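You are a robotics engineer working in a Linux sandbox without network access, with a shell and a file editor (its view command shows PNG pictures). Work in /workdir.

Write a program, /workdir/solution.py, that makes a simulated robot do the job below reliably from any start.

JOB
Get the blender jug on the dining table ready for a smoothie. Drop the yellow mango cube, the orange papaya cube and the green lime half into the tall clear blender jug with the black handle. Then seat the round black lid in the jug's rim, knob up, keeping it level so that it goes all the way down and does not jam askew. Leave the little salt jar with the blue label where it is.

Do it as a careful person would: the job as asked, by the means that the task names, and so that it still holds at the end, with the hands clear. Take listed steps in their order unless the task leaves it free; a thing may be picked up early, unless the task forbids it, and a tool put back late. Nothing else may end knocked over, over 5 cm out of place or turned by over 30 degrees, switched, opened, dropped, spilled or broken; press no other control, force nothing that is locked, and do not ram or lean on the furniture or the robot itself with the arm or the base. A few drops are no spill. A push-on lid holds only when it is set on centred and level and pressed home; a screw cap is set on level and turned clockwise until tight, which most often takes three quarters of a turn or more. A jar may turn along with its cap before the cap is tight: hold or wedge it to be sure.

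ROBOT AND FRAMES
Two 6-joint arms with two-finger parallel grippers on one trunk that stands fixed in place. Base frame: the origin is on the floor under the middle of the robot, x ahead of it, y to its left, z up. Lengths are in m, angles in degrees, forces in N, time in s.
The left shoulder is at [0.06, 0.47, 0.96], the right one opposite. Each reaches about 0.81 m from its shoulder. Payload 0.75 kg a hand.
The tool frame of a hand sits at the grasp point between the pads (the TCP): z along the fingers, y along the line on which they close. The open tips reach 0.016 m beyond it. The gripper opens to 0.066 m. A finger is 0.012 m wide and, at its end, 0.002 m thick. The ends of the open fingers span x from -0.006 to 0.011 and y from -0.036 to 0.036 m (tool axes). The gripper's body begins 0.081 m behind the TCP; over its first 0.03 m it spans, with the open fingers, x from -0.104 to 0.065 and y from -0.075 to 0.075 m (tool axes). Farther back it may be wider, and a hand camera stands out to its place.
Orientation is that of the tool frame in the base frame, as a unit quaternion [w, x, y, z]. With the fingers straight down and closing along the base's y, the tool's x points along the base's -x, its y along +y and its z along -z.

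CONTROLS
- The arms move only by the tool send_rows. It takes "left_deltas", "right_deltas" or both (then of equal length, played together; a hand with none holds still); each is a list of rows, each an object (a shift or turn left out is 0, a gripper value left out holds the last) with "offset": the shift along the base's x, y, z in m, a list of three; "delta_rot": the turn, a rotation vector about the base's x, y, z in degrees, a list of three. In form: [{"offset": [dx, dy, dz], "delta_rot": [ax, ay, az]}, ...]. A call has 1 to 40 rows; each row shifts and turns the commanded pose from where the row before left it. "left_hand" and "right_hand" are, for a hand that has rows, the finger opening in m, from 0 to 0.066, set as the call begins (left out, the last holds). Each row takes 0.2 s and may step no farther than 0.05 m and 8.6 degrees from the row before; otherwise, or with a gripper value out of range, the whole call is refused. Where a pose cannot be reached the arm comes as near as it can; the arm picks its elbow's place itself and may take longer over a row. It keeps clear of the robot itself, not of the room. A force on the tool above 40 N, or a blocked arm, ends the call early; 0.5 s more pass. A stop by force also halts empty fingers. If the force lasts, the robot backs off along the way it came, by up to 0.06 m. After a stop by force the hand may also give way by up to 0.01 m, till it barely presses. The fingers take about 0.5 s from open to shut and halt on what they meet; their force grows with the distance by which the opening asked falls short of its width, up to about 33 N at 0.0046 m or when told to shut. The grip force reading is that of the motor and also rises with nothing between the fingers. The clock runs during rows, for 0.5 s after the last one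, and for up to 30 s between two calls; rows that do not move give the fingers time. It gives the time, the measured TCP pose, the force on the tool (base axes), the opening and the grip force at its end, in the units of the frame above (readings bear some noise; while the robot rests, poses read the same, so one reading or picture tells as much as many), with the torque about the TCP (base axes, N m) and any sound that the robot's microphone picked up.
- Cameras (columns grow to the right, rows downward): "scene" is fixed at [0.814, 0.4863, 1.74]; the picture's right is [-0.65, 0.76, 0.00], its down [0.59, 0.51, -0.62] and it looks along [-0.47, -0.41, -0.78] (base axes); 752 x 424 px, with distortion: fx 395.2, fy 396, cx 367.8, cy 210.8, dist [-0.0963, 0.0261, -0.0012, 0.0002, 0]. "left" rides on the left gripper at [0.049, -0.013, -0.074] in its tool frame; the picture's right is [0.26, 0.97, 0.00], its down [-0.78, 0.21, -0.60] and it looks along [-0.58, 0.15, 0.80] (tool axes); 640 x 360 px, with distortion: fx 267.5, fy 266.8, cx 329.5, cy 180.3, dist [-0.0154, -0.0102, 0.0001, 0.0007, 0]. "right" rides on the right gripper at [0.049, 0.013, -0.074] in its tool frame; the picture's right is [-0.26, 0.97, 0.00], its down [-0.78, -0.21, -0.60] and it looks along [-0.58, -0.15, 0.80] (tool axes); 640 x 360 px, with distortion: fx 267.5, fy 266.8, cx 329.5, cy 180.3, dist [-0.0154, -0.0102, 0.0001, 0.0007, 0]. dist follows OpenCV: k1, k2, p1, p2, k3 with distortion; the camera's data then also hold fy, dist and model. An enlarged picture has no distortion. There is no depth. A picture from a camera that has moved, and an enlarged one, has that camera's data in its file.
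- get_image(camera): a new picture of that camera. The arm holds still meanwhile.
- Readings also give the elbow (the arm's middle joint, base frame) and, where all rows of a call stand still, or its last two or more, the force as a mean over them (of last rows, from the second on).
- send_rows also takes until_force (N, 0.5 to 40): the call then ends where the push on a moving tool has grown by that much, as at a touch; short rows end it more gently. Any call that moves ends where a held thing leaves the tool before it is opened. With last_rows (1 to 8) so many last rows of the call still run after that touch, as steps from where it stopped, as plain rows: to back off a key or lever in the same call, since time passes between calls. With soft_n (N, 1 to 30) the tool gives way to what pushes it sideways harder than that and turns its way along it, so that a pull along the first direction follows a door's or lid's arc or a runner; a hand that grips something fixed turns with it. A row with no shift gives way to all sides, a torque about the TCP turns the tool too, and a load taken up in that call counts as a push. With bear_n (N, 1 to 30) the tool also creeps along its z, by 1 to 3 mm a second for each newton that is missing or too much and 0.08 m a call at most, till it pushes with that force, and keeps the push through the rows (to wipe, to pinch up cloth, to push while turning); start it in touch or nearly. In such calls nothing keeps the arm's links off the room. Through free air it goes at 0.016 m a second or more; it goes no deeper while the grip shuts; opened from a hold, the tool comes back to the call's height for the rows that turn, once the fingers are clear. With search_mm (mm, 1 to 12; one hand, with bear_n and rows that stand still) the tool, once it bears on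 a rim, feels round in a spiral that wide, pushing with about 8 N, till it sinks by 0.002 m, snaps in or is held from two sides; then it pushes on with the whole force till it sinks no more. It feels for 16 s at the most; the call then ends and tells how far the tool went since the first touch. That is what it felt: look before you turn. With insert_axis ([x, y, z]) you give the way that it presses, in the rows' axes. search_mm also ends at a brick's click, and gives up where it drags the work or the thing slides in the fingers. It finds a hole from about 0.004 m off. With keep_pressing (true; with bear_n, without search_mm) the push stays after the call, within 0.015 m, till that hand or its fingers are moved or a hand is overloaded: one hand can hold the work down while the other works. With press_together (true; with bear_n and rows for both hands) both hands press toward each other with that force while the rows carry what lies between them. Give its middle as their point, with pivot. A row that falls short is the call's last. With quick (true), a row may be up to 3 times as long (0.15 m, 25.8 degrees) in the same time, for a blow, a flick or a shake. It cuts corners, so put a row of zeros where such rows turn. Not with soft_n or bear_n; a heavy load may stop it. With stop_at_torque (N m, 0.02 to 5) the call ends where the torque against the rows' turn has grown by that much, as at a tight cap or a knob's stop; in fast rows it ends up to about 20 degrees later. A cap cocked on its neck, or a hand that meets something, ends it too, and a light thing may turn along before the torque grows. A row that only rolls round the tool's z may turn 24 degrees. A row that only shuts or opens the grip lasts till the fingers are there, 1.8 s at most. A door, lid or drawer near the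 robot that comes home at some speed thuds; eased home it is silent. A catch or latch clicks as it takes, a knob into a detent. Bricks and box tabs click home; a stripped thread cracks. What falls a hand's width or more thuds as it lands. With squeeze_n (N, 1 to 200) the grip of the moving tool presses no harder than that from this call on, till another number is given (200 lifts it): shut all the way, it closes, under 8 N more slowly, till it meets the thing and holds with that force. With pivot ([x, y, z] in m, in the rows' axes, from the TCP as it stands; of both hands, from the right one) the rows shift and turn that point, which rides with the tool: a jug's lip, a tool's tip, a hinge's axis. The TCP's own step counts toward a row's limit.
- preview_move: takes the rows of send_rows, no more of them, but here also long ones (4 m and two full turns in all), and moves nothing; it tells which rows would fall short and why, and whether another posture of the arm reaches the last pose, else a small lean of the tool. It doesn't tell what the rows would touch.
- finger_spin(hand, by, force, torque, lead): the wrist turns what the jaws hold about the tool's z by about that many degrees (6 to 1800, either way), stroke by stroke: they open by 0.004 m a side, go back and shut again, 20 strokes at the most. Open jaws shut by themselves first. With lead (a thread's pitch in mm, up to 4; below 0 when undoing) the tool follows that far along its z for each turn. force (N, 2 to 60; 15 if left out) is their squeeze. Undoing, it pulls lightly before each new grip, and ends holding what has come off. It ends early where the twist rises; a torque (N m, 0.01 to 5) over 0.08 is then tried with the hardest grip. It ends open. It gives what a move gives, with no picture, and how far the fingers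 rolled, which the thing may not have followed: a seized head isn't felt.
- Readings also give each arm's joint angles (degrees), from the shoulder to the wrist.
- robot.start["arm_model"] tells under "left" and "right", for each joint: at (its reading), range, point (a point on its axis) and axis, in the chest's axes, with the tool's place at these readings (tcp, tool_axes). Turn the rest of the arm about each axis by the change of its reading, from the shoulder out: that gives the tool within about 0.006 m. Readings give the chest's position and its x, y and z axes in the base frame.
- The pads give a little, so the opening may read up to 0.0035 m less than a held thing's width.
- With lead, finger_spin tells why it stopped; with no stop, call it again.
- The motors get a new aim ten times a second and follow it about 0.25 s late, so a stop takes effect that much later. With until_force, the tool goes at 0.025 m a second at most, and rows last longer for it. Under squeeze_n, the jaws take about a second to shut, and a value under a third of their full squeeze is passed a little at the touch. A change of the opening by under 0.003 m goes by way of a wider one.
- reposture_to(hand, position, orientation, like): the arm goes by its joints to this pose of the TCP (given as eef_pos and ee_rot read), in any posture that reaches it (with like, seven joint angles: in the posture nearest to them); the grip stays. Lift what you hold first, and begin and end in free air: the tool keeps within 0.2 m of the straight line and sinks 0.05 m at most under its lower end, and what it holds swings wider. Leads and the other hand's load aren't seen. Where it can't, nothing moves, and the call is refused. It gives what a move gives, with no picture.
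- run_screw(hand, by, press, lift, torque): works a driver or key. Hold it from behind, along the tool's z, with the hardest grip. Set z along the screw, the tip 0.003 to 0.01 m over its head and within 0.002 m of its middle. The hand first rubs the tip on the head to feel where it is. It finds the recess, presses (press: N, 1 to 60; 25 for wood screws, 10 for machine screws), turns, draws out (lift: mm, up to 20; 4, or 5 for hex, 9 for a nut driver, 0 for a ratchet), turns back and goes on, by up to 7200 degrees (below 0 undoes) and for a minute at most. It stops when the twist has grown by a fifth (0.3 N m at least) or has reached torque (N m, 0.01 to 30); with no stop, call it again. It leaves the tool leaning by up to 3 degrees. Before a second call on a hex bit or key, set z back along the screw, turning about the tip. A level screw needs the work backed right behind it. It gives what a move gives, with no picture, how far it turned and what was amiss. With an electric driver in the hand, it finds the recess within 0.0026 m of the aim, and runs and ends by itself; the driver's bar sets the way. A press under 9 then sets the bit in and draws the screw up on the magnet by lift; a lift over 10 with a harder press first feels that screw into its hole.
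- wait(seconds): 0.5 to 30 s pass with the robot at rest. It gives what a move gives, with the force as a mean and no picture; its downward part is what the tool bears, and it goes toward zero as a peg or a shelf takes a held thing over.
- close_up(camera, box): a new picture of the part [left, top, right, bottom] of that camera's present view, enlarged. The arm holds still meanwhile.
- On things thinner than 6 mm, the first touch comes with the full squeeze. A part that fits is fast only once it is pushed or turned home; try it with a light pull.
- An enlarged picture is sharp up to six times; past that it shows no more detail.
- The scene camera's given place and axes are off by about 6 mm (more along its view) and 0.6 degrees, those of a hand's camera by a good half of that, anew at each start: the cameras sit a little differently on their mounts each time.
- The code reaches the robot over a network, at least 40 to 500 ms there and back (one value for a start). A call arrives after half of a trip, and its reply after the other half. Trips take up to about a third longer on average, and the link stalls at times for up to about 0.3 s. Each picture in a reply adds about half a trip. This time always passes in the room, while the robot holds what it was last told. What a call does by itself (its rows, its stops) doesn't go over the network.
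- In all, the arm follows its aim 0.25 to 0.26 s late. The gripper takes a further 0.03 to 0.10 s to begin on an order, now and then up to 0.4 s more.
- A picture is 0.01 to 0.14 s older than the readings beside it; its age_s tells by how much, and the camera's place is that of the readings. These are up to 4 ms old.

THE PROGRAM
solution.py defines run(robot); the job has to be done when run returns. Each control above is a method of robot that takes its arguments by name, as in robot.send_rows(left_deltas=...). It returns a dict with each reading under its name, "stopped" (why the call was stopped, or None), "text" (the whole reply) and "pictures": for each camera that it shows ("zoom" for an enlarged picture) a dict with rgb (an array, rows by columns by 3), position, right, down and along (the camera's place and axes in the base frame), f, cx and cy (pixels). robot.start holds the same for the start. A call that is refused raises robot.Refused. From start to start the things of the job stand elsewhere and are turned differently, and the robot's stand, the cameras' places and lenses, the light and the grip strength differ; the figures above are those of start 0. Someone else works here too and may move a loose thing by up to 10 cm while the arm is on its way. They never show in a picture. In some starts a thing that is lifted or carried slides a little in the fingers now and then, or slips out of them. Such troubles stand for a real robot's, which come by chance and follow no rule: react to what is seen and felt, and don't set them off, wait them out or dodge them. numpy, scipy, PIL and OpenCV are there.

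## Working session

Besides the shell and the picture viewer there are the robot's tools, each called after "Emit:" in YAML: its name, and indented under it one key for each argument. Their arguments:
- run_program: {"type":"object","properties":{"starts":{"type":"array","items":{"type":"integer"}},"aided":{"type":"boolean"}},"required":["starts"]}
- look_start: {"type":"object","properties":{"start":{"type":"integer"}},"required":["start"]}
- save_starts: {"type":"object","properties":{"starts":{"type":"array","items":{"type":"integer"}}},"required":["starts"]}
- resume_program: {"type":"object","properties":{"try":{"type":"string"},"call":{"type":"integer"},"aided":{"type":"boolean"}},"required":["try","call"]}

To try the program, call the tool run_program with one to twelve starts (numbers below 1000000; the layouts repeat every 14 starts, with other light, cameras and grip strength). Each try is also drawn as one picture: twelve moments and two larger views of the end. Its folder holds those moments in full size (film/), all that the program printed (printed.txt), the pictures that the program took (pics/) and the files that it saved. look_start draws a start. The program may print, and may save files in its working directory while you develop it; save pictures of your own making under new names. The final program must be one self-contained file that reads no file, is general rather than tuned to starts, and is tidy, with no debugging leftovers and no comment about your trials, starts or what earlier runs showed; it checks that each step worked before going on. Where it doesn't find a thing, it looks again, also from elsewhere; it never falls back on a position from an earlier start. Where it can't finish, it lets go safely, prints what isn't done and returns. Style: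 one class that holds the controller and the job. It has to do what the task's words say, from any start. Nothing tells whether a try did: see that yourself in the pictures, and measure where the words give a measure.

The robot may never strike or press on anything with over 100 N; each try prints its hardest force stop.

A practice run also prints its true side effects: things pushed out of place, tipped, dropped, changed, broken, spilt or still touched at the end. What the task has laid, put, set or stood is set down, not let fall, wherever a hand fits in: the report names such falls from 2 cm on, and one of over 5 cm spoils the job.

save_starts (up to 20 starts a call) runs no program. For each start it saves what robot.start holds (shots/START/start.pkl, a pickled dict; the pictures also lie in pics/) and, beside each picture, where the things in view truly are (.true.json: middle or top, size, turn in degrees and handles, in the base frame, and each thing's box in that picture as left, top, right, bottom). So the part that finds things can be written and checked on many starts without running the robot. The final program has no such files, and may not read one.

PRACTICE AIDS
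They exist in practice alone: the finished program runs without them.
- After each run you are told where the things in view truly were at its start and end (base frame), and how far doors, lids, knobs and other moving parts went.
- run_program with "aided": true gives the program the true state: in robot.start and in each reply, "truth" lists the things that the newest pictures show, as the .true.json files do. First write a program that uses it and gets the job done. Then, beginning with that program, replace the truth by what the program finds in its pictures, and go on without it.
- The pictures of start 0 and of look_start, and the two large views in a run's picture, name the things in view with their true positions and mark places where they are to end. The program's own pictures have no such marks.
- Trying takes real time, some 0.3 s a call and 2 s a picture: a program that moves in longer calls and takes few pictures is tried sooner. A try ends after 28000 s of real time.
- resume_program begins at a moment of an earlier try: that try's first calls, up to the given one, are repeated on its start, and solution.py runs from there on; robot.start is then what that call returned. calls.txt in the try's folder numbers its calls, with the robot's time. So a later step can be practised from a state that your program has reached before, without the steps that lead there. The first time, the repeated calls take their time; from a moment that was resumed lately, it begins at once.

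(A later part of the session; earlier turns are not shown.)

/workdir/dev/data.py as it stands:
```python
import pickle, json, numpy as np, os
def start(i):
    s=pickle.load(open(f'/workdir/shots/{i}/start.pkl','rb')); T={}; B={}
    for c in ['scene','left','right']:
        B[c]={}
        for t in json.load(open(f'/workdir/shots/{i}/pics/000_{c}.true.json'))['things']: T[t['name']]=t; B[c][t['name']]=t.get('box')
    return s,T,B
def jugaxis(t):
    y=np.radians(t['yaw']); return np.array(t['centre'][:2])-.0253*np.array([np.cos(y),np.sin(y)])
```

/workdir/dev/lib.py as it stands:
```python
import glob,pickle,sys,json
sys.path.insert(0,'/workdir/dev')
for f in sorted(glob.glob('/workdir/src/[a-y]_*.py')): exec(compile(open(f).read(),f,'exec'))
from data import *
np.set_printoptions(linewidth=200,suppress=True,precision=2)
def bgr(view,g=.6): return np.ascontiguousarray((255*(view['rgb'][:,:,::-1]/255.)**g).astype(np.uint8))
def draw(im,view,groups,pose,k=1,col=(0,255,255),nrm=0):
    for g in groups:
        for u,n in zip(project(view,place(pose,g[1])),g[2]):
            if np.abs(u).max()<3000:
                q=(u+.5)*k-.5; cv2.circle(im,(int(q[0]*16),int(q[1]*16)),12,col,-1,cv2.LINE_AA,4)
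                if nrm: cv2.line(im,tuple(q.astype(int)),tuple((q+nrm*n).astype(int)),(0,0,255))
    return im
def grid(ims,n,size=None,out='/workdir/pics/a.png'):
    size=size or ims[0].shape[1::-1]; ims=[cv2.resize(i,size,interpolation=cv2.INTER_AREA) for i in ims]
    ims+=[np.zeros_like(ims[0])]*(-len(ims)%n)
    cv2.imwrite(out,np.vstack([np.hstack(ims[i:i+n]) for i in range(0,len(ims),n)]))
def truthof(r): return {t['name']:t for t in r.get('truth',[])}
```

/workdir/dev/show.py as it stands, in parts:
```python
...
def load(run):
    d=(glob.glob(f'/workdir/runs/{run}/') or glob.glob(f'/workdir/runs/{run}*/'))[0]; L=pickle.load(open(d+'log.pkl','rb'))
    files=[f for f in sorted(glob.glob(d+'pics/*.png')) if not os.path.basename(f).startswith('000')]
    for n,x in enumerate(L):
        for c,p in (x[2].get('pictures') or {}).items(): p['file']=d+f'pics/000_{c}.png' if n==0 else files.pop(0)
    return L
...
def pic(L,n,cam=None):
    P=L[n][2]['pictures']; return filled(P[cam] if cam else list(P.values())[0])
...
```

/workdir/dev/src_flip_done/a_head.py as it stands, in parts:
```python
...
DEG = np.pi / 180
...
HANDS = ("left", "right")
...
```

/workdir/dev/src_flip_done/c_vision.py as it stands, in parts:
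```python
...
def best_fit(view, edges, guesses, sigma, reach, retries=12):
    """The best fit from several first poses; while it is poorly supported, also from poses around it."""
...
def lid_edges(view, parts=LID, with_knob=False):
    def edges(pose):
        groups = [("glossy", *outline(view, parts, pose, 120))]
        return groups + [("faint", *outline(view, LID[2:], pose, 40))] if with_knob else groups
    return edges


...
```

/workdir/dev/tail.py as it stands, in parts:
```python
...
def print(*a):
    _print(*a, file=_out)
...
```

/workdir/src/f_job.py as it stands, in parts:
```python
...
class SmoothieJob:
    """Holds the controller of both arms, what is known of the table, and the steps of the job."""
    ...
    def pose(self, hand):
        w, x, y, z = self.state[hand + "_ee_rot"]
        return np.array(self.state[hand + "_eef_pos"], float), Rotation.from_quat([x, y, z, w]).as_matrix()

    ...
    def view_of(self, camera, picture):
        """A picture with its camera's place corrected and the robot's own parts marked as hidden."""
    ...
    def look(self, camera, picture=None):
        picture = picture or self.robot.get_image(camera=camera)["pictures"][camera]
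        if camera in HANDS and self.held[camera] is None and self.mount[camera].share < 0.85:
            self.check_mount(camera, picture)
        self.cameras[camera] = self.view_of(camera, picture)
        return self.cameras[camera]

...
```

```bash
cd /workdir && sed -n 39,90p runs/039_start181/trace.txt | cut -c1-220; cat dev/show.py; ls runs/039_start181/pics | tr '\n' ' '; grep -n "lid" runs/039_start167/trace.txt | cut -c1-200 | head -30; cat src/d_find.py
```

```text
[108 t146.7] look_closely l lid tilt 51 in tool (-23.2 8.2 136.2) vs true (377.9 -202.1 806.4) lean/yaw (7.2 3.8 -0.0) share 0.61
[112 t154.3] look_closely l lid tilt 51 in tool (-80.7 -34.3 114.5) vs true (392.7 -316.9 824.2) lean/yaw (3.7 -2.7 0.0) share 0.56
[113 t160.7] take lid FAILED
[119 t176.7] look_closely l lid tilt 51 in tool (-0.2 10.1 128.0) vs true (381.4 -192.8 798.0) lean/yaw (2.9 -3.3 -0.0) share 0.71
[122 t180.9] look_closely l lid tilt 50 in tool (-42.0 -8.4 93.0) vs true (364.8 -183.4 817.0) lean/yaw (-1.6 -2.4 -0.0) share 0.58
[125 t188.6] look_closely l lid tilt 55 in tool (-25.6 1.1 144.6) vs true (361.1 -202.1 802.7) lean/yaw (2.7 -1.3 -0.0) share 0.70
[128 t198.7] look_closely l lid tilt 51 in tool (-6.4 21.8 45.3) vs true (384.6 -199.4 803.5) lean/yaw (3.9 -3.5 -0.0) share 0.81
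[133 t204.3] move l ok=True calls 5 at (367.1 -164.6 871.1) err (-1.3 1.5 -2.2)
[134 t204.3] look_closely l lid tilt 51 in tool (-1.9 1.3 40.2) vs true (384.9 -198.5 802.6) lean/yaw (4.6 -2.8 -0.0) share 0.88
[139 t213.3] move l ok=True calls 5 at (382.6 -194.4 849.7) err (0.3 -1.2 2.4)
[140 t213.3] look_closely l lid tilt 52 in tool (1.1 -0.4 -0.4) vs true (384.5 -199.0 804.6) lean/yaw (4.3 -3.4 -0.0) share 0.62
[142 t221.6] grip lid -> True width 0.051
[151 t235.7] post_watcher right (579.6 89.2 821.6) (3.0 4.2) scene (580.1 86.2 816.3) (-0.2 -1.4) 0.85/208 0.89/217
[155 t243.3] measure_lid (-15.6 -2.0 56.1)(-0.9 -0.7) | r (-15.8 -1.2 56.3)(-0.9 -0.9) 0.92/111 0.80/159 | s (-10.4 -2.9 62.4)(-0.5 -0.8) 0.92/80 0.85/148
[159 t246.5] measure_lid (-0.0 -1.0 46.2)(0.3 0.1) | r (-3.3 -2.2 48.0)(0.4 0.3) 0.94/111 0.80/157 | s (4.4 -1.7 51.6)(0.6 -0.1) 0.92/78 0.84/132
[166 t252.9] measure_lid (0.1 0.3 20.5)(0.2 -0.2) | r (-2.6 -0.6 22.2)(0.4 0.1) 0.95/103 0.80/142 | s (4.3 -0.5 25.7)(0.4 -0.4) 0.93/80 0.78/90
[169 t256.7] measure_lid (2.0 -0.8 -2.5)(0.6 -0.5) | r (-0.2 -1.0 -0.8)(1.1 -0.4) 0.93/92 0.78/108 | s (5.3 -1.6 1.8)(0.6 -0.4) 0.93/80 0.81/81
[172 t258.8] measure_lid (1.2 0.3 -2.6)(0.3 -0.4) | r (-0.9 0.1 -1.0)(0.7 -0.2) 0.93/92 0.75/104 | s (4.7 -0.5 2.2)(0.3 -0.4) 0.93/80 0.79/80
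[173 t260.6] press_lid_home -> True
[174 t261.7] release l at (593.2 86.8 1048.5) tilt 51 jug est (595.0 84.9 809.5) shift (-22.4 1.2 -1.9)
[178 t267.8] measure_lid (1.9 -0.5 -2.4)(0.2 -0.3) | r (2.0 0.4 -2.5)(0.4 -0.8) 0.93/124 0.78/108 | s (4.6 -1.2 1.3)(-0.2 0.0) 0.94/118 0.79/79
The lid is seated.
pictures 68 calls 179 time 272.8
# usage: show.py run call call ... : pictures taken at those calls
from lib import *
def load(run):
    d=(glob.glob(f'/workdir/runs/{run}/') or glob.glob(f'/workdir/runs/{run}*/'))[0]; L=pickle.load(open(d+'log.pkl','rb'))
    files=[f for f in sorted(glob.glob(d+'pics/*.png')) if not os.path.basename(f).startswith('000')]
    for n,x in enumerate(L):
        for c,p in (x[2].get('pictures') or {}).items(): p['file']=d+f'pics/000_{c}.png' if n==0 else files.pop(0)
    return L
def filled(p): return dict(p,rgb=cv2.imread(p['file'])[:,:,::-1].copy())
def pic(L,n,cam=None):
    P=L[n][2]['pictures']; return filled(P[cam] if cam else list(P.values())[0])
if __name__=='__main__':
    L=load(sys.argv[1]); ims=[]
    if len(sys.argv)==2: print(' '.join(f"{n}:{x[0][0]}{x[1].get('camera','')[:1]}" for n,x in enumerate(L) if x[2].get('pictures'))); sys.exit()
    for a in sys.argv[2:]:
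        im=bgr(make_view(pic(L,int(a),'scene' if a=='0' else None)),.75); cv2.putText(im,a,(5,25),0,.8,(0,255,255),2); ims.append(im)
    grid(ims,min(3,len(ims)) if len(ims)!=4 else 2,(640,360))
000_left.json 000_left.png 000_right.json 000_right.png 000_scene.json 000_scene.png 001_zoom.json 001_zoom.png 002_scene.json 002_scene.png 003_scene.json 003_scene.png 004_scene.json 004_scene.png 006_scene.json 006_scene.png 007_left.json 007_left.png 009_scene.json 009_scene.png 010_left.json 010_left.png 016_left.json 016_left.png 019_left.json 019_left.png 021_left.json 021_left.png 024_left.json 024_left.png 030_scene.json 030_scene.png 032_scene.json 032_scene.png 037_scene.json 037_scene.png 038_scene.json 038_scene.png 042_scene.json 042_scene.png 043_left.json 043_left.png 049_left.json 049_left.png 056_left.json 056_left.png 069_left.json 069_left.png 074_left.json 074_left.png 081_scene.json 081_scene.png 083_scene.json 083_scene.png 088_scene.json 088_scene.png 089_scene.json 089_scene.png 091_scene.json 091_scene.png 092_left.json 092_left.png 094_scene.json 094_scene.png 095_left.json 095_left.png 098_left.json 098_left.png 100_left.json 100_left.png 103_left.json 103_left.png 105_left.json 105_left.png 112_scene.json 112_scene.png 114_scene.json 114_scene.png 119_scene.json 119_scene.png 120_scene.json 120_scene.png 123_scene.json 123_scene.png 124_left.json 124_left.png 128_left.json 128_left.png 132_scene.json 132_scene.png 135_scene.json 135_scene.png 136_left.json 136_left.png 138_scene.json 138_scene.png 139_left.json 139_left.png 141_scene.json 141_scene.png 142_left.json 142_left.png 146_left.json 146_left.png 152_left.json 152_left.png 159_left.json 159_left.png 166_scene.json 166_scene.png 169_right.json 169_right.png 170_zoom.json 170_zoom.png 171_zoom.json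 171_zoom.png 175_zoom.json 175_zoom.png 176_zoom.json 176_zoom.png 179_zoom.json 179_zoom.png 180_zoom.json 180_zoom.png 186_zoom.json 186_zoom.png 187_zoom.json 187_zoom.png 190_zoom.json 190_zoom.png 191_zoom.json 191_zoom.png 193_zoom.json 193_zoom.png 194_zoom.json 194_zoom.png 199_zoom.json 199_zoom.png 200_zoom.json 200_zoom.png 1:[  2 t  0.0] survey papaya(621.2 355.6 820.0) jug(580.7 83.6 820.0) mango(354.4 370.7 820.0) lid(366.2 -205.6 820.0) salt(624.5 297.5 820.0) lime(282.2 407.4 820.0) shift (0.0 0.0 -5.7) h2
35:[ 96 t138.0] look_closely l lid NOT SEEN 0.50 102
36:[ 96 t138.0] take lid FAILED
37:[102 t157.6] look_closely l lid tilt 50 in tool (-25.9 1.6 127.4) vs true (377.8 -200.5 805.9) lean/yaw (6.8 2.2 -0.0) share 0.66
38:[105 t165.2] look_closely l lid tilt 51 in tool (-0.3 10.7 41.9) vs true (386.2 -198.6 804.9) lean/yaw (6.3 -2.3 -0.0) share 0.74
39:[107 t170.3] look_closely l lid tilt 51 in tool (1.2 -0.3 40.1) vs true (385.8 -198.2 803.4) lean/yaw (4.9 -3.5 -0.0) share 0.85
40:[111 t177.2] look_closely l lid tilt 51 in tool (-0.1 -0.2 -0.7) vs true (385.8 -198.9 805.6) lean/yaw (4.7 -4.0 0.0) share 0.81
41:[113 t181.7] grip lid -> True width 0.0511
43:[126 t202.2] measure_lid (1.4 4.8 58.4)(-1.2 0.9) | r (2.1 5.8 58.2)(-0.6 1.2) 0.86/115 0.81/199 | s (2.4 0.2 51.6)(-2.6 -0.7) 0.93/67 0.80/109
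44:[133 t208.9] measure_lid (1.4 0.6 19.5)(0.2 -0.9) | r (0.4 -0.5 20.3)(0.9 -0.8) 0.96/114 0.79/146 | s (1.6 -3.0 13.8)(-1.2 -0.9) 0.93/68 0.81/80
45:[137 t211.4] measure_lid (0.7 -0.2 18.7)(-0.1 0.2) | r (-0.5 -1.2 19.4)(0.6 0.2) 0.95/113 0.77/142 | s (1.0 -3.2 14.1)(-1.5 0.3) 0.93/66 0.81/80
46:[140 t215.0] measure_lid (0.9 -0.1 -2.3)(-0.5 0.1) | r (0.6 -0.5 -1.7)(0.3 0.0) 0.96/111 0.77/111 | s (0.8 -1.2 -3.9)(-1.6 0.5) 0.93/67 0.80/71
47:[143 t216.9] measure_lid (1.5 -1.3 -2.5)(-0.6 0.1) | r (1.9 -1.2 -2.2)(0.2 -0.1) 0.93/106 0.75/108 | s (1.4 -3.3 -5.7)(-1.8 0.5) 0.93/66 0.80/71
48:[144 t218.8] press_lid_home -> True
50:[149 t226.0] measure_lid (1.2 -1.5 -2.2)(-0.3 0.0) | r (1.3 -2.0 -2.0)(0.3 0.1) 0.96/157 0.78/113 | s (1.1 0.7 1.1)(-0.9 -0.1) 0.96/120 0.83/77
51:The lid is seated.


# ---------------------------------------------------------------- finding things

def in_work_area(points):
    return np.all((points[..., :2] > WORK_AREA[0]) & (points[..., :2] < WORK_AREA[1]), axis=-1)


def relative_colours(view):
    """The picture divided by the table's colour in it, or None where too little of the table shows."""
    height, width = view["hidden"].shape
    pixels = np.stack(np.meshgrid(np.arange(4, width, 8), np.arange(4, height, 8)), -1).reshape(-1, 2)
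    lines = np.c_[(pixels - view["centre"]) / view["f"], np.ones(len(pixels))] @ view["axes"].T
    hits = view["origin"] + lines * (TABLE - view["origin"][2]) / np.minimum(lines[:, 2:], -1e-3)
    pixels = pixels[in_work_area(hits) & visible(view, pixels)]
    if len(pixels) < 40:
        return None
    colours = view["rgb"][pixels[:, 1], pixels[:, 0]]
    low, high = np.percentile(colours.sum(1), [40, 85])
    table = np.median(colours[(colours.sum(1) >= low) & (colours.sum(1) <= high)], axis=0) + 1
    return (cv2.GaussianBlur(view["rgb"], (0, 0), 0.7) / table).astype(np.float32)


def true_area(view, pixel_count, point):
    """The area, square to the line of sight, of a patch of pixels that shows something at a point."""
    return pixel_count * pixel_size(view, point) ** 2 * depth(view, point) / np.linalg.norm(point - view["origin"])


def is_salt_cap(view, relative, pixel, pixel_count, brightness):
    """Whether a yellow patch is the salt jar's cap, which is duller than the mango and has blue and white under it."""
    top = on_level(view, pixel, TABLE + JAR_HEIGHT)
    if top is None:
        return False
    pixels = project(view, JAR_BODY + [*top[:2], TABLE])
    red, _, blue = sample(relative, pixels[None])[0].T
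    shown = visible(view, pixels)
    label = shown & ((blue > 1.5 * red) & (blue > 0.5) | (blue > red) & (blue > 1.45))
    may_be_as_large = true_area(view, pixel_count, top) > 6e-4 or not visible(view, pixel, border=10)
    bluish = np.where(shown, (blue > 1.15 * red) & (blue > 0.45), may_be_as_large)
    return label.mean() > 0.15 or (bluish.mean() > 0.12 and brightness < 1.33)


def colour_patches(view, least_saturation=0.5):
    """The names and middles of the coloured things in the work area, the largest first."""
    relative = relative_colours(view)
    if relative is None:
        return []
    hue, saturation, value = cv2.split(cv2.cvtColor(relative, cv2.COLOR_RGB2HSV))
    patches = []
    for colour, (low, high) in HUES.items():
        vivid = (saturation > least_saturation) & (value > 0.33)
        if colour == "lime":  # its cut side is pale
            vivid |= (saturation > 0.17) & (value > 1.25)
        mask = (vivid & (hue > low) & (hue <= high)).astype(np.uint8)
        count, labels, stats, middles = cv2.connectedComponentsWithStats(
            cv2.morphologyEx(mask, cv2.MORPH_OPEN, np.ones((3, 3))))
        for k in range(1, count):
            spot, pixel_count = on_level(view, middles[k], TABLE + 0.011), stats[k, cv2.CC_STAT_AREA]
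            area = 0.0 if spot is None else true_area(view, pixel_count, spot)
            if not 1.5e-4 < area < 4e-3 or np.mean(saturation[labels == k] > least_saturation) < 0.05:
                continue
            name, brightness = colour, np.percentile(value[labels == k], 85)
            if colour == "mango" and is_salt_cap(view, relative, middles[k], pixel_count, brightness):
                name, spot = "salt", on_level(view, middles[k], TABLE + JAR_HEIGHT - 0.006)
            if in_work_area(spot) and brightness > LEAST_BRIGHTNESS[name]:
                patches.append((area, name, spot))
    return [patch[1:] for patch in sorted(patches, key=lambda patch: -patch[0])]


def held_fruit(view, name, near):
    """Where a picture shows a fruit that is held near a point, or None. The fingers may cut it into pieces."""
    relative, (low, high) = relative_colours(view), HUES[name]
    if relative is None:
        return None
    hue, saturation, value = cv2.split(cv2.cvtColor(relative, cv2.COLOR_RGB2HSV))
    pixels = np.argwhere((hue > low) & (hue <= high) & (saturation > 0.6) & (value > 0.45))[:, ::-1]
    pixels = pixels[np.linalg.norm(pixels - project(view, near), axis=1) * pixel_size(view, near) < 0.055]
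    if true_area(view, len(pixels), near) < 6e-5:
        return None
    middle, radius = cv2.minEnclosingCircle(pixels.astype(np.float32))
    return on_level(view, middle, near[2]) if 0.009 < radius * pixel_size(view, near) < 0.034 else None


def standing(point, yaw=0.0):
    """The pose of a thing that stands on the table under a point."""
    return upright([*point[:2], TABLE], yaw)


def lid_pose(view, last, spread):
    """The lid's pose near its last one, or None. A wide spread also has the table around it searched."""
    edges, sigma = lid_edges(view, with_knob=True), (*spread, 0.06, 0.06, 1e-3)
    fit = best_fit(view, edges, [last], sigma, 0.012, retries=120)
    if fit.score < 25 and spread[0] > 0.01:
        spots = dark_places(view, LID, [last[:2] - 0.12, last[:2] + 0.12], 6)
        fit = best_fit(view, edges, [upright(spot) for spot in spots], sigma, 0.012, retries=60)
    return fit.pose if fit.share > 0.55 and fit.score > 25 else None


def upturned_lid_pose(view, last, margin):
    """The pose of the lid lying on its knob, if that fits the view better by a margin than knob up; else None."""
    knob_up, knob_down = (best_fit(view, lid_edges(view, parts), [last], (0.02, 0.02, 0.012, 0.06, 0.06, 1e-3),
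                                   0.012, retries=60) for parts in (LID, UPTURNED_LID))
    return knob_down.pose if knob_down.share > 0.68 and knob_down.score > margin * knob_up.score else None


def fruit_pose(view, name, middle, last, spread):
    """The pose of the fruit whose patch has this middle: at about its last height or, failing that, at others."""
    line = middle - view["origin"]
    shapes, yaws = (DOMES, [0]) if name == "lime" else (CUBES, np.arange(0, 180, 30) * DEG)
    sigma = (0.01, 0.01, spread[2], 0.02, 0.02, 1e-3 if name == "lime" else 0.5)
    at_last_height = standing(middle)[:3] + line * (last[2] - TABLE) / line[2]
    best, best_merit = Fit(None), -np.inf
    for rise in (0.0, -0.008, 0.008, -0.016, 0.016):
        guesses = [upright(at_last_height + line * rise / line[2], yaw) for yaw in yaws]
        for shape in shapes:
            fit = best_fit(view, fruit_edges(view, name, shape), guesses, sigma, 0.006, retries=4 if rise else 12)
            merit = fit.share + 0.1 * (shape is shapes[0]) - 5 * abs(rise)
            if merit > best_merit:
                best, best_merit = fit, merit
        if best.share > 0.78:
            break
    return best.pose if best.share > 0.5 else upright(at_last_height, last[5])


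def is_in_jug(view, point, jug):
    """Whether the line of sight through a point passes the bottom of the jug's inside."""
    line = point - view["origin"]
    inside = view["origin"] + line * (jug[2] + FOOT_HEIGHT + 0.015 - view["origin"][2]) / line[2]
    return np.linalg.norm(inside[:2] - jug[:2]) < 0.058


def dark_places(view, parts, area, count):
    """The places on the table, within the area, where a shape best covers something black."""
    grey = view["log"].mean(-1)
    shifts = np.array([(x, y, 0.0) for x in range(-6, 6) for y in range(-6, 6)]) * 0.01
    scores, spots = [], []
    for middle in itertools.product(*[np.arange(low + 0.06, high + 0.06, 0.12) for low, high in np.transpose(area)]):
        pose = upright([*middle, TABLE])
        if depth(view, pose[:3]) > 0.05:
            points, normals = outline(view, parts, pose, 40)
            pixels = project(view, place(pose, points) + shifts[:, None])
            across = normals * 0.008 / pixel_size(view, pose[:3])
            contrast = np.clip((sample(grey, pixels + across) - sample(grey, pixels - across)) / 0.4, -0.5, 1)
            scores.extend((contrast * visible(view, pixels)).mean(1))
            spots.extend(pose[:3] + shifts)
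    best = []
    for k in np.argsort(scores)[::-1]:
        if len(best) == count or scores[k] < 0.1:
            break
        if all(np.linalg.norm(spots[k] - other) > 0.025 for other in best):
            best.append(spots[k])
    return best


def handle_directions(view, pose):
    """The directions from the jug's axis in which the picture shows, or may hide, the black handle."""
    yaws = np.arange(0, 360, 6) * DEG
    points = np.stack([np.outer(np.cos(yaws), HANDLE[:, 0]), np.outer(np.sin(yaws), HANDLE[:, 0]),
                       np.tile(HANDLE[:, 1], (len(yaws), 1))], -1)
    pixels = project(view, place(pose, points))
    across = unit(np.gradient(pixels, axis=1) + 1e-9) @ [[0, 1], [-1, 0]] / pixel_size(view, pose[:3])
    grey = view["log"].mean(-1)
    middle = np.min([sample(grey, pixels + k * across) for k in (-0.003, 0, 0.003)], axis=0)
    ridge = np.minimum(sample(grey, pixels + 0.016 * across), sample(grey, pixels - 0.016 * across)) - middle
    score = np.where(visible(view, pixels), np.clip(ridge / 0.3, 0, 1), 0.5).mean(1)
    return yaws[score > score.max() - 0.15] if score.max() > 0.4 else yaws
```

```bash
cd /workdir/dev && python3 show.py 039_start181 108 112 119 122 125 128; ls -t /tmp/*.png ../dev/*.png 2>/dev/null | head -3; grep -n "def grid" -A8 lib.py
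```

```text
14:def grid(ims,n,size=None,out='/workdir/pics/a.png'):
15-    size=size or ims[0].shape[1::-1]; ims=[cv2.resize(i,size,interpolation=cv2.INTER_AREA) for i in ims]
16-    ims+=[np.zeros_like(ims[0])]*(-len(ims)%n)
17-    cv2.imwrite(out,np.vstack([np.hstack(ims[i:i+n]) for i in range(0,len(ims),n)]))
18-def truthof(r): return {t['name']:t for t in r.get('truth',[])}
```

View /workdir/pics/a.png

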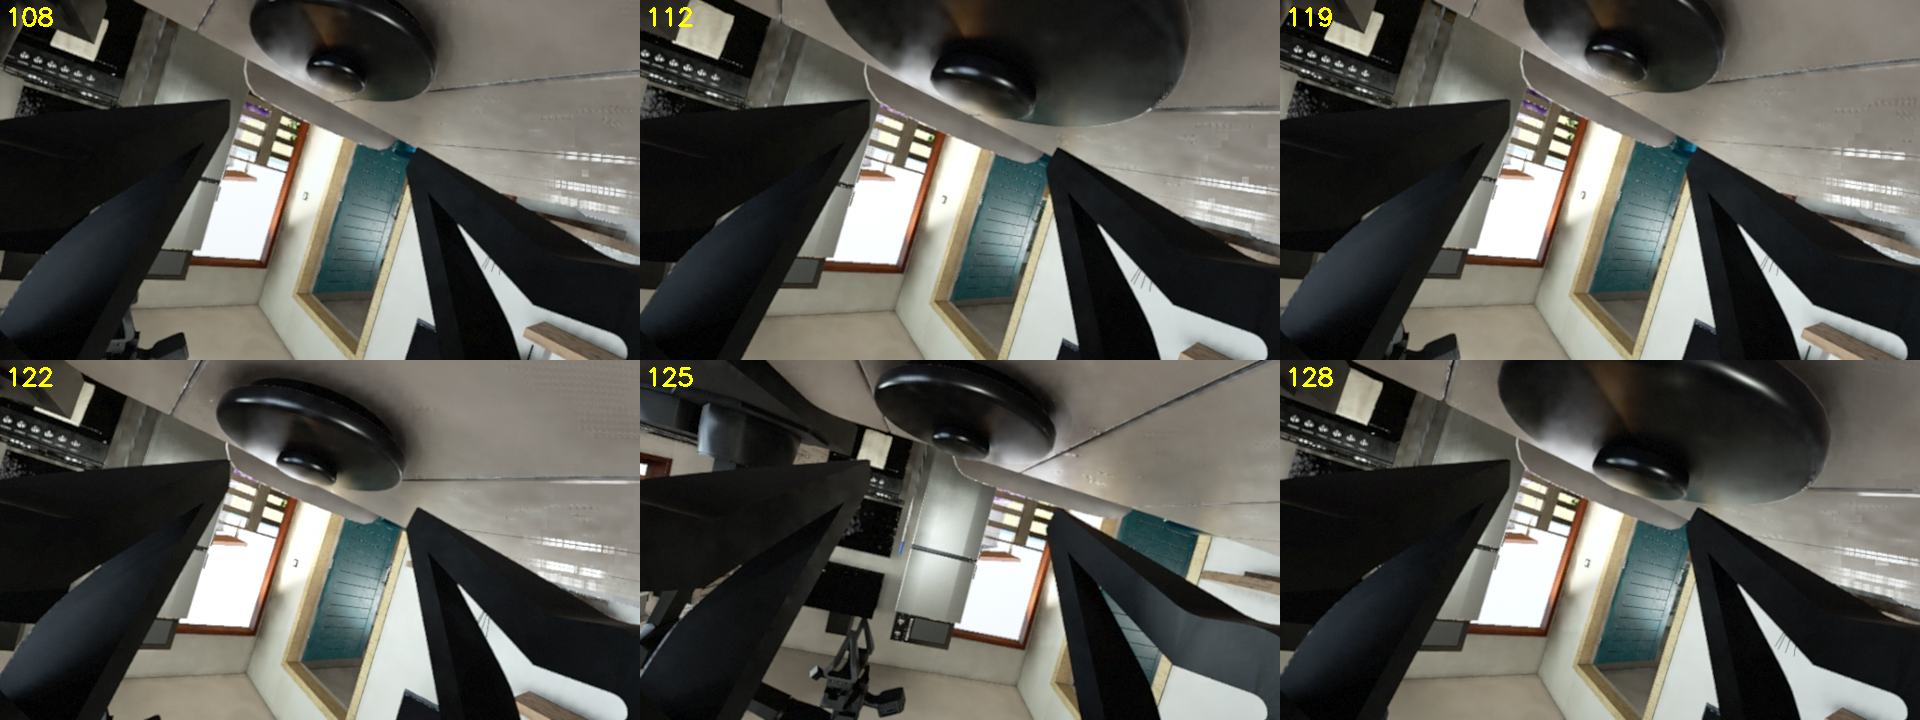

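```bash
cd /workdir && cat dev/lib.py && cat src/c_vision.py && cat dev/tail.py
```

```text
import glob,pickle,sys,json
sys.path.insert(0,'/workdir/dev')
for f in sorted(glob.glob('/workdir/src/[a-y]_*.py')): exec(compile(open(f).read(),f,'exec'))
from data import *
np.set_printoptions(linewidth=200,suppress=True,precision=2)
def bgr(view,g=.6): return np.ascontiguousarray((255*(view['rgb'][:,:,::-1]/255.)**g).astype(np.uint8))
def draw(im,view,groups,pose,k=1,col=(0,255,255),nrm=0):
    for g in groups:
        for u,n in zip(project(view,place(pose,g[1])),g[2]):
            if np.abs(u).max()<3000:
                q=(u+.5)*k-.5; cv2.circle(im,(int(q[0]*16),int(q[1]*16)),12,col,-1,cv2.LINE_AA,4)
                if nrm: cv2.line(im,tuple(q.astype(int)),tuple((q+nrm*n).astype(int)),(0,0,255))
    return im
def grid(ims,n,size=None,out='/workdir/pics/a.png'):
    size=size or ims[0].shape[1::-1]; ims=[cv2.resize(i,size,interpolation=cv2.INTER_AREA) for i in ims]
    ims+=[np.zeros_like(ims[0])]*(-len(ims)%n)
    cv2.imwrite(out,np.vstack([np.hstack(ims[i:i+n]) for i in range(0,len(ims),n)]))
def truthof(r): return {t['name']:t for t in r.get('truth',[])}

# ---------------------------------------------------------------- pictures

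# A pose fitted to a picture, with the share and the number of its edge points that were found there.
Fit = collections.namedtuple("Fit", "pose covariance share found score", defaults=(None, 0.0, 0, 0.0))


def unit(v):
    return v / np.linalg.norm(v, axis=-1, keepdims=True)


def turn(rotation_vector):
    return Rotation.from_rotvec(rotation_vector).as_matrix()


def place(pose, points):
    """Points of a shape in the base frame. A pose is a position, a lean about x and y, and a yaw."""
    return points @ (turn([pose[3], pose[4], 0]) @ turn(UP * pose[5])).T + pose[:3]


def upright(position, yaw=0.0):
    return np.array([*position, 0.0, 0.0, yaw])


def make_view(picture):
    """A picture with its camera. 'hidden' marks the pixels that the robot itself covers."""
    u, _, v = np.linalg.svd(np.array([picture["right"], picture["down"], picture["along"]], float).T)
    rgb = np.asarray(picture["rgb"], np.float32)
    return {"rgb": rgb, "origin": np.array(picture["position"], float), "axes": u @ v,
            "f": np.array([picture["f"], picture.get("fy", picture["f"])], float),
            "centre": np.array([picture["cx"], picture["cy"]], float),
            "dist": np.array(picture.get("dist", np.zeros(5)), float),
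            "log": np.log(cv2.GaussianBlur(rgb, (0, 0), 0.8) + 20),
            "hidden": np.zeros(rgb.shape[:2], np.uint8)}


def depth(view, points):
    return (points - view["origin"]) @ view["axes"][:, 2]


def project(view, points):
    p = (points - view["origin"]) @ view["axes"]
    x, y = np.moveaxis(p[..., :2] / np.maximum(p[..., 2:], 1e-3), -1, 0)
    k1, k2, p1, p2, k3 = view["dist"]
    r2 = np.minimum(x * x + y * y, 2.5)
    radial = 1 + r2 * (k1 + r2 * (k2 + r2 * k3))
    xy = np.clip(x * y, -1.5, 1.5)
    bent = np.stack([x * radial + 2 * p1 * xy + p2 * (r2 + 2 * np.minimum(x * x, r2)),
                     y * radial + 2 * p2 * xy + p1 * (r2 + 2 * np.minimum(y * y, r2))], -1)
    return bent * view["f"] + view["centre"]


def sight_line(view, pixel):
    normalised = ((np.array(pixel, float) - view["centre"]) / view["f"]).reshape(1, 1, 2)
    return unit(view["axes"] @ [*cv2.undistortPoints(normalised, np.eye(3), view["dist"]).ravel(), 1.0])


def on_level(view, pixel, height):
    """Where a pixel's line of sight meets a level plane, or None."""
    line = sight_line(view, pixel)
    return view["origin"] + line * (height - view["origin"][2]) / line[2] if line[2] < -0.05 else None


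def pixel_size(view, point):
    return max(depth(view, point), 0.03) / view["f"][0]


def sample(image, pixels):
    """Interpolated values at an array of rows by columns of pixel places."""
    return cv2.remap(image, np.clip(pixels, -1e4, 1e4).astype(np.float32), None, cv2.INTER_LINEAR,
                     borderMode=cv2.BORDER_REPLICATE)


def visible(view, pixels, border=2):
    height, width = view["hidden"].shape
    u, v = np.moveaxis(np.rint(np.clip(pixels, -1e4, 1e4)).astype(int), -1, 0)
    inside = (u >= border) & (u < width - border) & (v >= border) & (v < height - border)
    return inside & (view["hidden"][np.clip(v, 0, height - 1), np.clip(u, 0, width - 1)] == 0)


def paint(view, mask, points, grow=0):
    """Fills the convex outline of the points into the mask."""
    points = points[depth(view, points) > 0.005]
    if len(points) >= 3:
        hull = cv2.convexHull(np.clip(project(view, points), -5000, 5000).astype(np.int32))
        cv2.fillConvexPoly(mask, hull, 1)
        if grow:
            cv2.polylines(mask, [hull], True, 1, 2 * int(grow) + 1)
    return mask


def outline(view, parts, pose, count):
    """Points of a shape that lie on its outline in the view, and the outward directions in the picture."""
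    hulls = []
    for part in parts:
        part = part[depth(view, place(pose, part)) > 0.005]
        if len(part) >= 3:
            seen = (place(pose, part) - view["origin"]) @ view["axes"]
            ring = part[cv2.convexHull((1e3 * seen[:, :2] / seen[:, 2:]).astype(np.float32), returnPoints=False)[:, 0]]
            hulls.append((ring, project(view, place(pose, ring))))
    points, normals = [np.zeros((0, 3))], [np.zeros((0, 2))]
    for i, (ring, pixels) in enumerate(hulls):
        sides = np.roll(pixels, -1, 0) - pixels
        lengths = np.clip(np.linalg.norm(sides, axis=1), 1e-6, view["rgb"].shape[0])
        at = np.interp((np.arange(count) + 0.5) / count * lengths.sum(), np.r_[0, np.cumsum(lengths)],
                       np.arange(len(ring) + 1))
        side = at.astype(int)
        on_ring = ring[side] + (np.roll(ring, -1, 0) - ring)[side] * (at - side)[:, None]
        free = np.ones(count, bool)
        for _, other in hulls[:i] + hulls[i + 1:]:
            other = other.astype(np.float32)
            free &= [cv2.pointPolygonTest(other, tuple(p), False) < 0 for p in project(view, place(pose, on_ring))]
        points.append(on_ring[free])
        normals.append(unit(sides[side][free] @ [[0, -1], [1, 0]] + 1e-9))
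    return np.vstack(points), np.vstack(normals)


def edge_strength(view, kind, pixels, normals, reach):
    """How well each place along each normal shows an edge of that kind, from 0 to about 1."""
    steps = np.arange(-reach - 1, reach + 2)
    along = normals @ [[0, 1], [-1, 0]]
    spots = pixels[:, None] + steps[:, None] * normals[:, None]
    spread = (-4, -2, 0, 2, 4) if kind == "faint" else (-1, 0, 1)
    profile = np.mean([sample(view["log"], spots + k * along[:, None]) for k in spread], axis=0)
    slope = profile[:, 2:] - profile[:, :-2]
    if kind == "black":
        strength = slope.mean(-1) / 0.25
    elif kind == "glossy":  # black, but it may mirror a window
        strength = np.hypot(np.maximum(slope.mean(-1) / 0.25, -slope.mean(-1) / 0.4),
                            np.maximum(slope[..., 0] - slope[..., 2], 0) / 0.1)
    elif kind == "faint":
        strength = np.hypot(slope.mean(-1) / 0.06, (slope[..., 0] - slope[..., 1]) / 0.025)
    else:
        strength = (slope[..., 2] - slope[..., 1 if kind == "lime" else 0]) / 0.3
    return np.log1p(np.maximum(strength, 0)) * visible(view, spots[:, 1:-1])


def fit_edges(view, edges, pose, prior, sigma, reach):
    """Refines a pose till the shape's edges lie on the picture's.

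    edges(pose) lists (kind, points, normals); prior is the pose expected, sigma the spread of each of
    its numbers and reach the farthest that an edge is sought.
    """
    stiffness = np.diag(1 / np.square(sigma))
    for span in np.rint(np.geomspace(max(reach / pixel_size(view, pose[:3]), 4), 3, 5)).astype(int):
        groups = edges(pose)
        points, normals = (np.vstack([g[k] for g in groups]) for k in (1, 2))
        group = np.repeat(np.arange(len(groups)), [len(g[1]) for g in groups])
        pixels = project(view, place(pose, points))
        shown = visible(view, pixels)
        if shown.sum() < 8:
            return Fit(pose)
        strength = np.vstack([edge_strength(view, g[0], pixels[group == i], g[2], span)
                              for i, g in enumerate(groups) if len(g[1])])
        jacobian = np.stack([((project(view, place(pose + 1e-5 * e, points)) - pixels) * normals).sum(1) / 1e-5
                             for e in np.eye(6)], 1)
        before, middle, after = strength[:, :-2], strength[:, 1:-1], strength[:, 2:]
        peak = (middle >= before) & (middle > after) & (middle > 0.15) & shown[:, None]
        offsets = np.arange(1 - span, span) + (after - before) / np.maximum(2 * (2 * middle - before - after), 1e-6)
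        step, rows = np.zeros(6), np.arange(len(points))
        for width in np.geomspace(span * 0.7, max(span * 0.25, 1.0), 4):
            miss = offsets - (jacobian @ step)[:, None]
            best = np.argmax(peak * middle / (1 + (miss / width) ** 2), axis=1)
            weight = peak[rows, best] * np.minimum(middle[rows, best], 1) / (1 + (miss[rows, best] / width) ** 2) ** 2
            weighted = jacobian.T * weight / (2 * width) ** 2
            covariance = np.linalg.inv(weighted @ jacobian + stiffness)
            step = covariance @ (weighted @ np.where(weight > 0, offsets[rows, best], 0) + stiffness @ (prior - pose))
        pose = pose + step
    found = peak[rows, best] & (np.abs(miss[rows, best]) < 1.5) & (middle[rows, best] > 0.3)
    share = found.sum() / (shown.sum() + 5)
    return Fit(pose, covariance, share, found.sum(), share ** 2 * np.minimum(middle[rows, best], 1.5)[found].sum())


def best_fit(view, edges, guesses, sigma, reach, retries=12):
    """The best fit from several first poses; while it is poorly supported, also from poses around it."""
    fits = [(fit_edges(view, edges, guess, guess, sigma, reach), guess) for guess in guesses]
    if not fits:
        return Fit(None)
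    best, prior = max(fits, key=lambda pair: pair[0].score)
    for k, scatter in enumerate(np.random.default_rng(0).normal(size=(retries, 6)) * sigma):
        if best.share >= 0.8:
            break
        start = prior + 0.7 * scatter if k % 2 else best.pose + 0.35 * scatter
        best = max(best, fit_edges(view, edges, start, prior, sigma, reach), key=lambda fit: fit.score)
    return best


def lid_edges(view, parts=LID, with_knob=False):
    def edges(pose):
        groups = [("glossy", *outline(view, parts, pose, 120))]
        return groups + [("faint", *outline(view, LID[2:], pose, 40))] if with_knob else groups
    return edges


def jug_edges(view):
    return lambda pose: [("black", *outline(view, [FOOT], pose, 60)), ("faint", *outline(view, [GLASS], pose, 120)),
                         ("faint", *outline(view, [RIM], pose, 60))]


def fruit_edges(view, name, shape):
    return lambda pose: [(name, *outline(view, [shape], pose, 60))]


def finger_outline(side, opening):
    return (FINGER + (0, opening / 2, 0)) * (1, side, 1)


def finger_edges(view, opening):
    """The fingers' edges, for a view whose camera is given in the tool frame."""
    groups = []
    for side in (1, -1):
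        corners = finger_outline(side, opening)
        for k, count in ((0, 14), (1, 5), (3, 14)):
            edge = corners[k + 1] - corners[k]
            points = corners[k] + np.linspace(0.12, 0.88, count)[:, None] * edge
            along = project(view, points + 0.01 * edge) - project(view, points)
            groups.append(("black", points, unit(along @ [[0, -1], [1, 0]]) * side))
    return lambda pose: groups


# ======================= development tracing (not part of the final program)
import pickle as _pk, time as _time
np.set_printoptions(linewidth=220, suppress=True, precision=4)
_print, _out = print, None
def print(*a):
    _print(*a, file=_out)
class _Rec:
    def __init__(s, robot):
        s.r, s.start, s.Refused, s.log, s.T, s.n, s.np = robot, robot.start, robot.Refused, [], {}, 0, 0
        s.keep('start', {}, robot.start)
    def keep(s, name, kw, r):
        q = dict(r)
        if q.get('pictures'):
            q['pictures'] = {c: dict(p, rgb=None) for c, p in q['pictures'].items()}
            s.np += 1
        s.log.append((name, kw, q))
        for t in r.get('truth') or []: s.T[t['name'].split()[-1] if 'blender' in t['name'] else t['name'].split()[0]] = t
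    def __getattr__(s, name):
        def call(**kw):
            old = dict(s.T); r = getattr(s.r, name)(**kw); s.n += 1; s.keep(name, kw, r)
            if r.get('stopped'): print(f'   !! call {s.n} STOPPED', r['stopped'][:150])
            if r.get('heard'):
                text = ''
                if 'jug' in old:
                    j = old['jug']; ax = np.array(j['centre'][:2]) - .0253 * level_direction(j['yaw'] * DEG)[:2]
                    for k in FRUITS:
                        if k in old and old[k]['centre'][2] > 1.0:
                            text = f"DROP {k} z {old[k]['centre'][2]} r {1e3*np.linalg.norm(old[k]['centre'][:2]-ax):.0f} tilt {old[k]['tilt']} jug moved {_mm(np.subtract(s.T['jug']['centre'], j['centre']))}"
                print(f'   .. call {s.n} heard', r['heard'], text)
            return r
        return call
def _true(job, name):
    t = job.robot.T.get(name)
    if t is None: return None
    c = np.array(t['centre'], float)
    if name == 'jug': c -= 0.0253 * level_direction(t['yaw'] * DEG)
    c[2] = t['foot_top_z'][0] if name != 'lid' else c[2] - .0195
    return c
def _mm(v): return '(' + ' '.join(f'{1e3*x:.1f}' for x in v) + ')'
def _dg(v): return '(' + ' '.join(f'{x/DEG:.1f}' for x in v) + ')'
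def _wrap(name, fmt):
    f = getattr(SmoothieJob, name)
    def g(self, *a, **k):
        n0 = self.robot.n; r = f(self, *a, **k); text = fmt(self, r, n0, *a, **k)
        if text: print(f'[{self.robot.n:3d} t{self.state["time"]:5.1f}] {name} {text}')
        return r
    setattr(SmoothieJob, name, g)
def _err(j, n, p):
    t = _true(j, n); return _mm(p[:3] - t) if t is not None else _mm(p[:3])
_last = [None]
def _bf(*a, _f=best_fit, **k):
    r = _f(*a, **k); _last.append(r); return r
best_fit = _bf
def _mv(j, r, n0, h, goal, tol=.006, *a, **k):
    if goal is None: return f'{h[0]} NO GOAL'
    e = j.pose(h)[0] - tool_pose(h, goal)[0]
    if not r or j.robot.n - n0 > 3 or np.linalg.norm(e) > tol: return f'{h[0]} ok={r} calls {j.robot.n-n0} at {_mm(j.pose(h)[0])} err {_mm(e)}'
_wrap('move', _mv)
_wrap('survey', lambda j, r, n0, *a: (' '.join(f'{n}{_err(j,n,p)}' for n, p in j.things.items()) + f' shift {_mm(j.scene_shift)} h{len(j.handle)}' if a else '') + (f' LOST {j.lost}' if j.lost else ''))
_wrap('find', lambda j, r, n0, n, *a, **k: f'{n} -> {r} calls {j.robot.n-n0} in_jug {j.in_jug}' if not r or j.robot.n - n0 > 2 else '')
def _lc(j, r, n0, h, n, sp):
    if r is None: return f'{h[0]} {n} NOT SEEN {_last[-1].share:.2f} {_last[-1].found}'
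    p, R = j.pose(h); old = j.things[n]; j.things[n] = r; m = (j.grasp_point(n, R) - p) @ R; j.things[n] = old
    return f'{h[0]} {n} tilt {np.arccos(min(1,-R[2,2]))/DEG:.0f} in tool {_mm(m)} vs true {_err(j,n,r)} lean/yaw {_dg(r[3:])} share {next((f.share for f in _last[::-1] if f.pose is r), 0):.2f}'
_wrap('look_closely', _lc)
_wrap('grip', lambda j, r, n0, h, n: f'{n} -> {r} width {j.state[h+"_gripper_width"]}')
_wrap('release', lambda j, r, n0, h: f'{h[0]} at {_mm(j.pose(h)[0])} tilt {np.arccos(-j.pose(h)[1][2,2])/DEG:.0f} jug est {_err(j,"jug",j.things["jug"])} shift {_mm(j.scene_shift)}')
_wrap('rim_from_fruit', lambda j, r, n0, h: f'correction {_mm(r - j.things["jug"][:3] - JUG_HEIGHT * UP)} tool-rim {_mm(j.pose(h)[0] - r)}' + (f' TRUE {_mm(j.robot.T[j.held[h]]["centre"] - _true(j, "jug") - JUG_HEIGHT * UP)}' if j.robot.T else ''))
_wrap('put_down', lambda j, r, n0, *a: f'-> {r}')
_wrap('take', lambda j, r, n0, h, n, t: '' if r else f'{n} FAILED')
_wrap('post_watcher', lambda j, r, n0, h: ' '.join(f'{c} {_err(j,"jug",p)} {_dg(p[3:5])}' for c, p in j.jug_seen_by.items()) + ' ' + ' '.join(f'{f.share:.2f}/{f.found}' for f in _last[-2:]))
_parts = []
def _mi(j, r, n0, c, *a):
    _parts.append(f'{c[0]} ' + ('None' if r is None else f'{_mm(r[0][:3])}{_dg(r[0][3:])}') + ' ' + ' '.join(f'{f.share:.2f}/{f.found}' for f in _last[-2:]))
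_wrap('measure_in', _mi)
def _ml(j, r, n0, *a):
    t = f' TRUE {_mm(_true(j,"lid")-_true(j,"jug")-SEAT)} tilt {j.robot.T["lid"]["tilt"]}' if 'lid' in j.robot.T else ''
    s = ('None' if r is None else f'{_mm(r[:3])}{_dg(r[3:])}') + t + ' | ' + ' | '.join(_parts); _parts.clear(); return s
_wrap('measure_lid', _ml)
_wrap('line_up_lid', lambda j, r, n0, h: '' if r else 'FAILED')
_wrap('press_lid_home', lambda j, r, n0, h: f'-> {r}')
def run(robot):
    global _out
    _out = open('trace.txt', 'w'); rec = _Rec(robot)
    try:
        job = SmoothieJob(rec); job.run(); print('pictures', rec.np, 'calls', rec.n, 'time', job.state['time'])
    finally:
        _pk.dump(rec.log, open('log.pkl', 'wb'))
        _out.close()
        for line in open('trace.txt'):
            if any(w in line for w in ('!!', 'FAILED', 'NOT SEEN', 'NO GOAL', 'put_down', 'None', 'Not ', 'The lid', 'pictures', '-> False', 'ok=False', 'refused')) or 'DROP' in line and '(0.0 0.0 0.0)' not in line: _print(line.rstrip()[:130])
_wrap('regain_posture', lambda j, r, n0, h: f'!! {h[0]} calls {j.robot.n-n0} joints {_dg(j.joints(h))} cmd {_dg(j.command[h])} {j.state["stopped"]}')
def _sc(j, r, n0, h, side):
    t = j.robot.T.get('lid'); return f'!! {h[0]} side {side} held {j.held[h]} width {j.state[h+"_gripper_width"]} joints {_dg(j.joints(h))}'
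_wrap('scoop_lid', _sc)
```

```bash
cd /workdir/dev && cat > t_lid13.py <<'EOF'
from show import *
import time
class R: pass
def job_at(L,n,mount=None):
    r=R(); r.start=L[0][2]; j=SmoothieJob(r)
    for h in HANDS: j.look(h, pic(L,0,h))
    j.state=L[n][2]; return j
for run,calls,good in (('039_start181',(108,112,119,122,125,128,134,140),(.3846,-.199,.8035,4.4*DEG,-3.2*DEG,0)),('039_start167',(96,102,105,107,111),(.3858,-.1985,.804,4.9*DEG,-3.5*DEG,0))):
    L=load(run); ims=[]
    for n in calls:
        j=job_at(L,n); v=j.view_of('left',pic(L,n)); e=lid_edges(v,with_knob=True)
        f=best_fit(v,e,[np.array(good)],(.02,.02,.005,.06,.06,1e-3),.006,retries=30)
        print(run,n,f.pose[:3]*1e3,f.pose[3:5]/DEG,'%.2f %d %.1f'%(f.share,f.found,f.score))
        ims.append(draw(bgr(v,.75),v,e(f.pose),f.pose))
    if '181' in run: grid(ims[:6],3)
EOF
python3 t_lid13.py
```

```text
Traceback (most recent call last):
  File "/workdir/dev/t_lid13.py", line 11, in <module>
    j=job_at(L,n); v=j.view_of('left',pic(L,n)); e=lid_edges(v,with_knob=True)
                     ~~~~~~~~~^^^^^^^^^^^^^^^^^
  File "/workdir/src/f_job.py", line 329, in view_of
    position, axes = self.pose(camera)
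                     ~~~~~~~~~^^^^^^^^
  File "/workdir/src/f_job.py", line 45, in pose
    w, x, y, z = self.state[hand + "_ee_rot"]
                 ~~~~~~~~~~^^^^^^^^^^^^^^^^^^
KeyError: 'left_ee_rot'
```

View /workdir/pics/a.png

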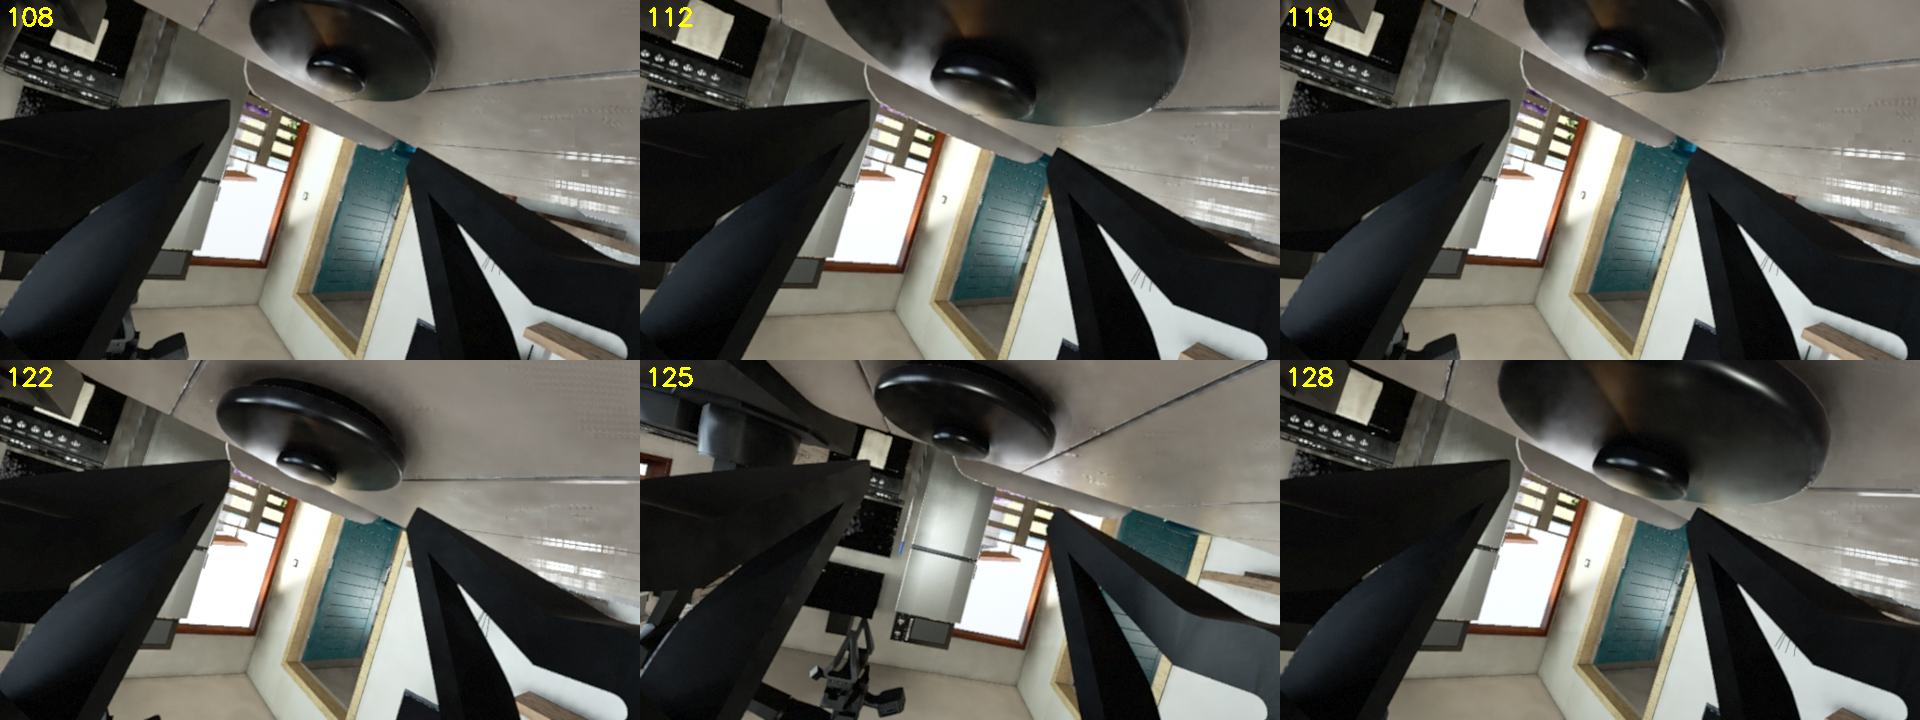

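```bash
cd /workdir/dev && sed -i "s/j.state=L\[n\]\[2\]; return j/j.state=next(x[2] for x in L[n::-1] if 'left_ee_rot' in x[2]); return j/" t_lid13.py && python3 t_lid13.py
```

```text
039_start181 108 [ 381.35 -198.01  797.47] [ 4.83 -3.18] 0.70 90 41.0
039_start181 112 [ 381.35 -196.68  804.97] [ 4.09 -2.56] 0.63 78 27.4
039_start181 119 [ 381.99 -196.37  797.52] [ 4.99 -3.7 ] 0.72 82 40.4
039_start181 122 [ 376.98 -200.24  797.61] [ 4.42 -2.35] 0.81 165 102.3
039_start181 125 [ 363.03 -204.96  798.98] [ 4.52 -3.05] 0.69 125 50.5
039_start181 128 [ 384.67 -200.75  803.42] [ 4.58 -3.77] 0.81 120 69.9
039_start181 134 [ 384.9  -198.5   802.65] [ 4.68 -2.76] 0.86 119 83.6
039_start181 140 [ 386.08 -201.91  804.08] [ 4.36 -2.68] 0.60 83 28.2
039_start167 96 [ 383.66 -196.5   798.79] [ 5.07 -3.19] 0.81 95 62.0
039_start167 102 [ 380.99 -197.17  798.48] [ 5.12 -3.53] 0.76 102 62.1
039_start167 105 [ 386.73 -201.07  804.2 ] [ 6.04 -3.15] 0.72 98 51.2
039_start167 107 [ 385.69 -198.14  803.33] [ 4.71 -3.6 ] 0.84 108 73.2
039_start167 111 [ 387.62 -201.46  805.71] [ 6.23 -3.12] 0.79 111 74.5
```

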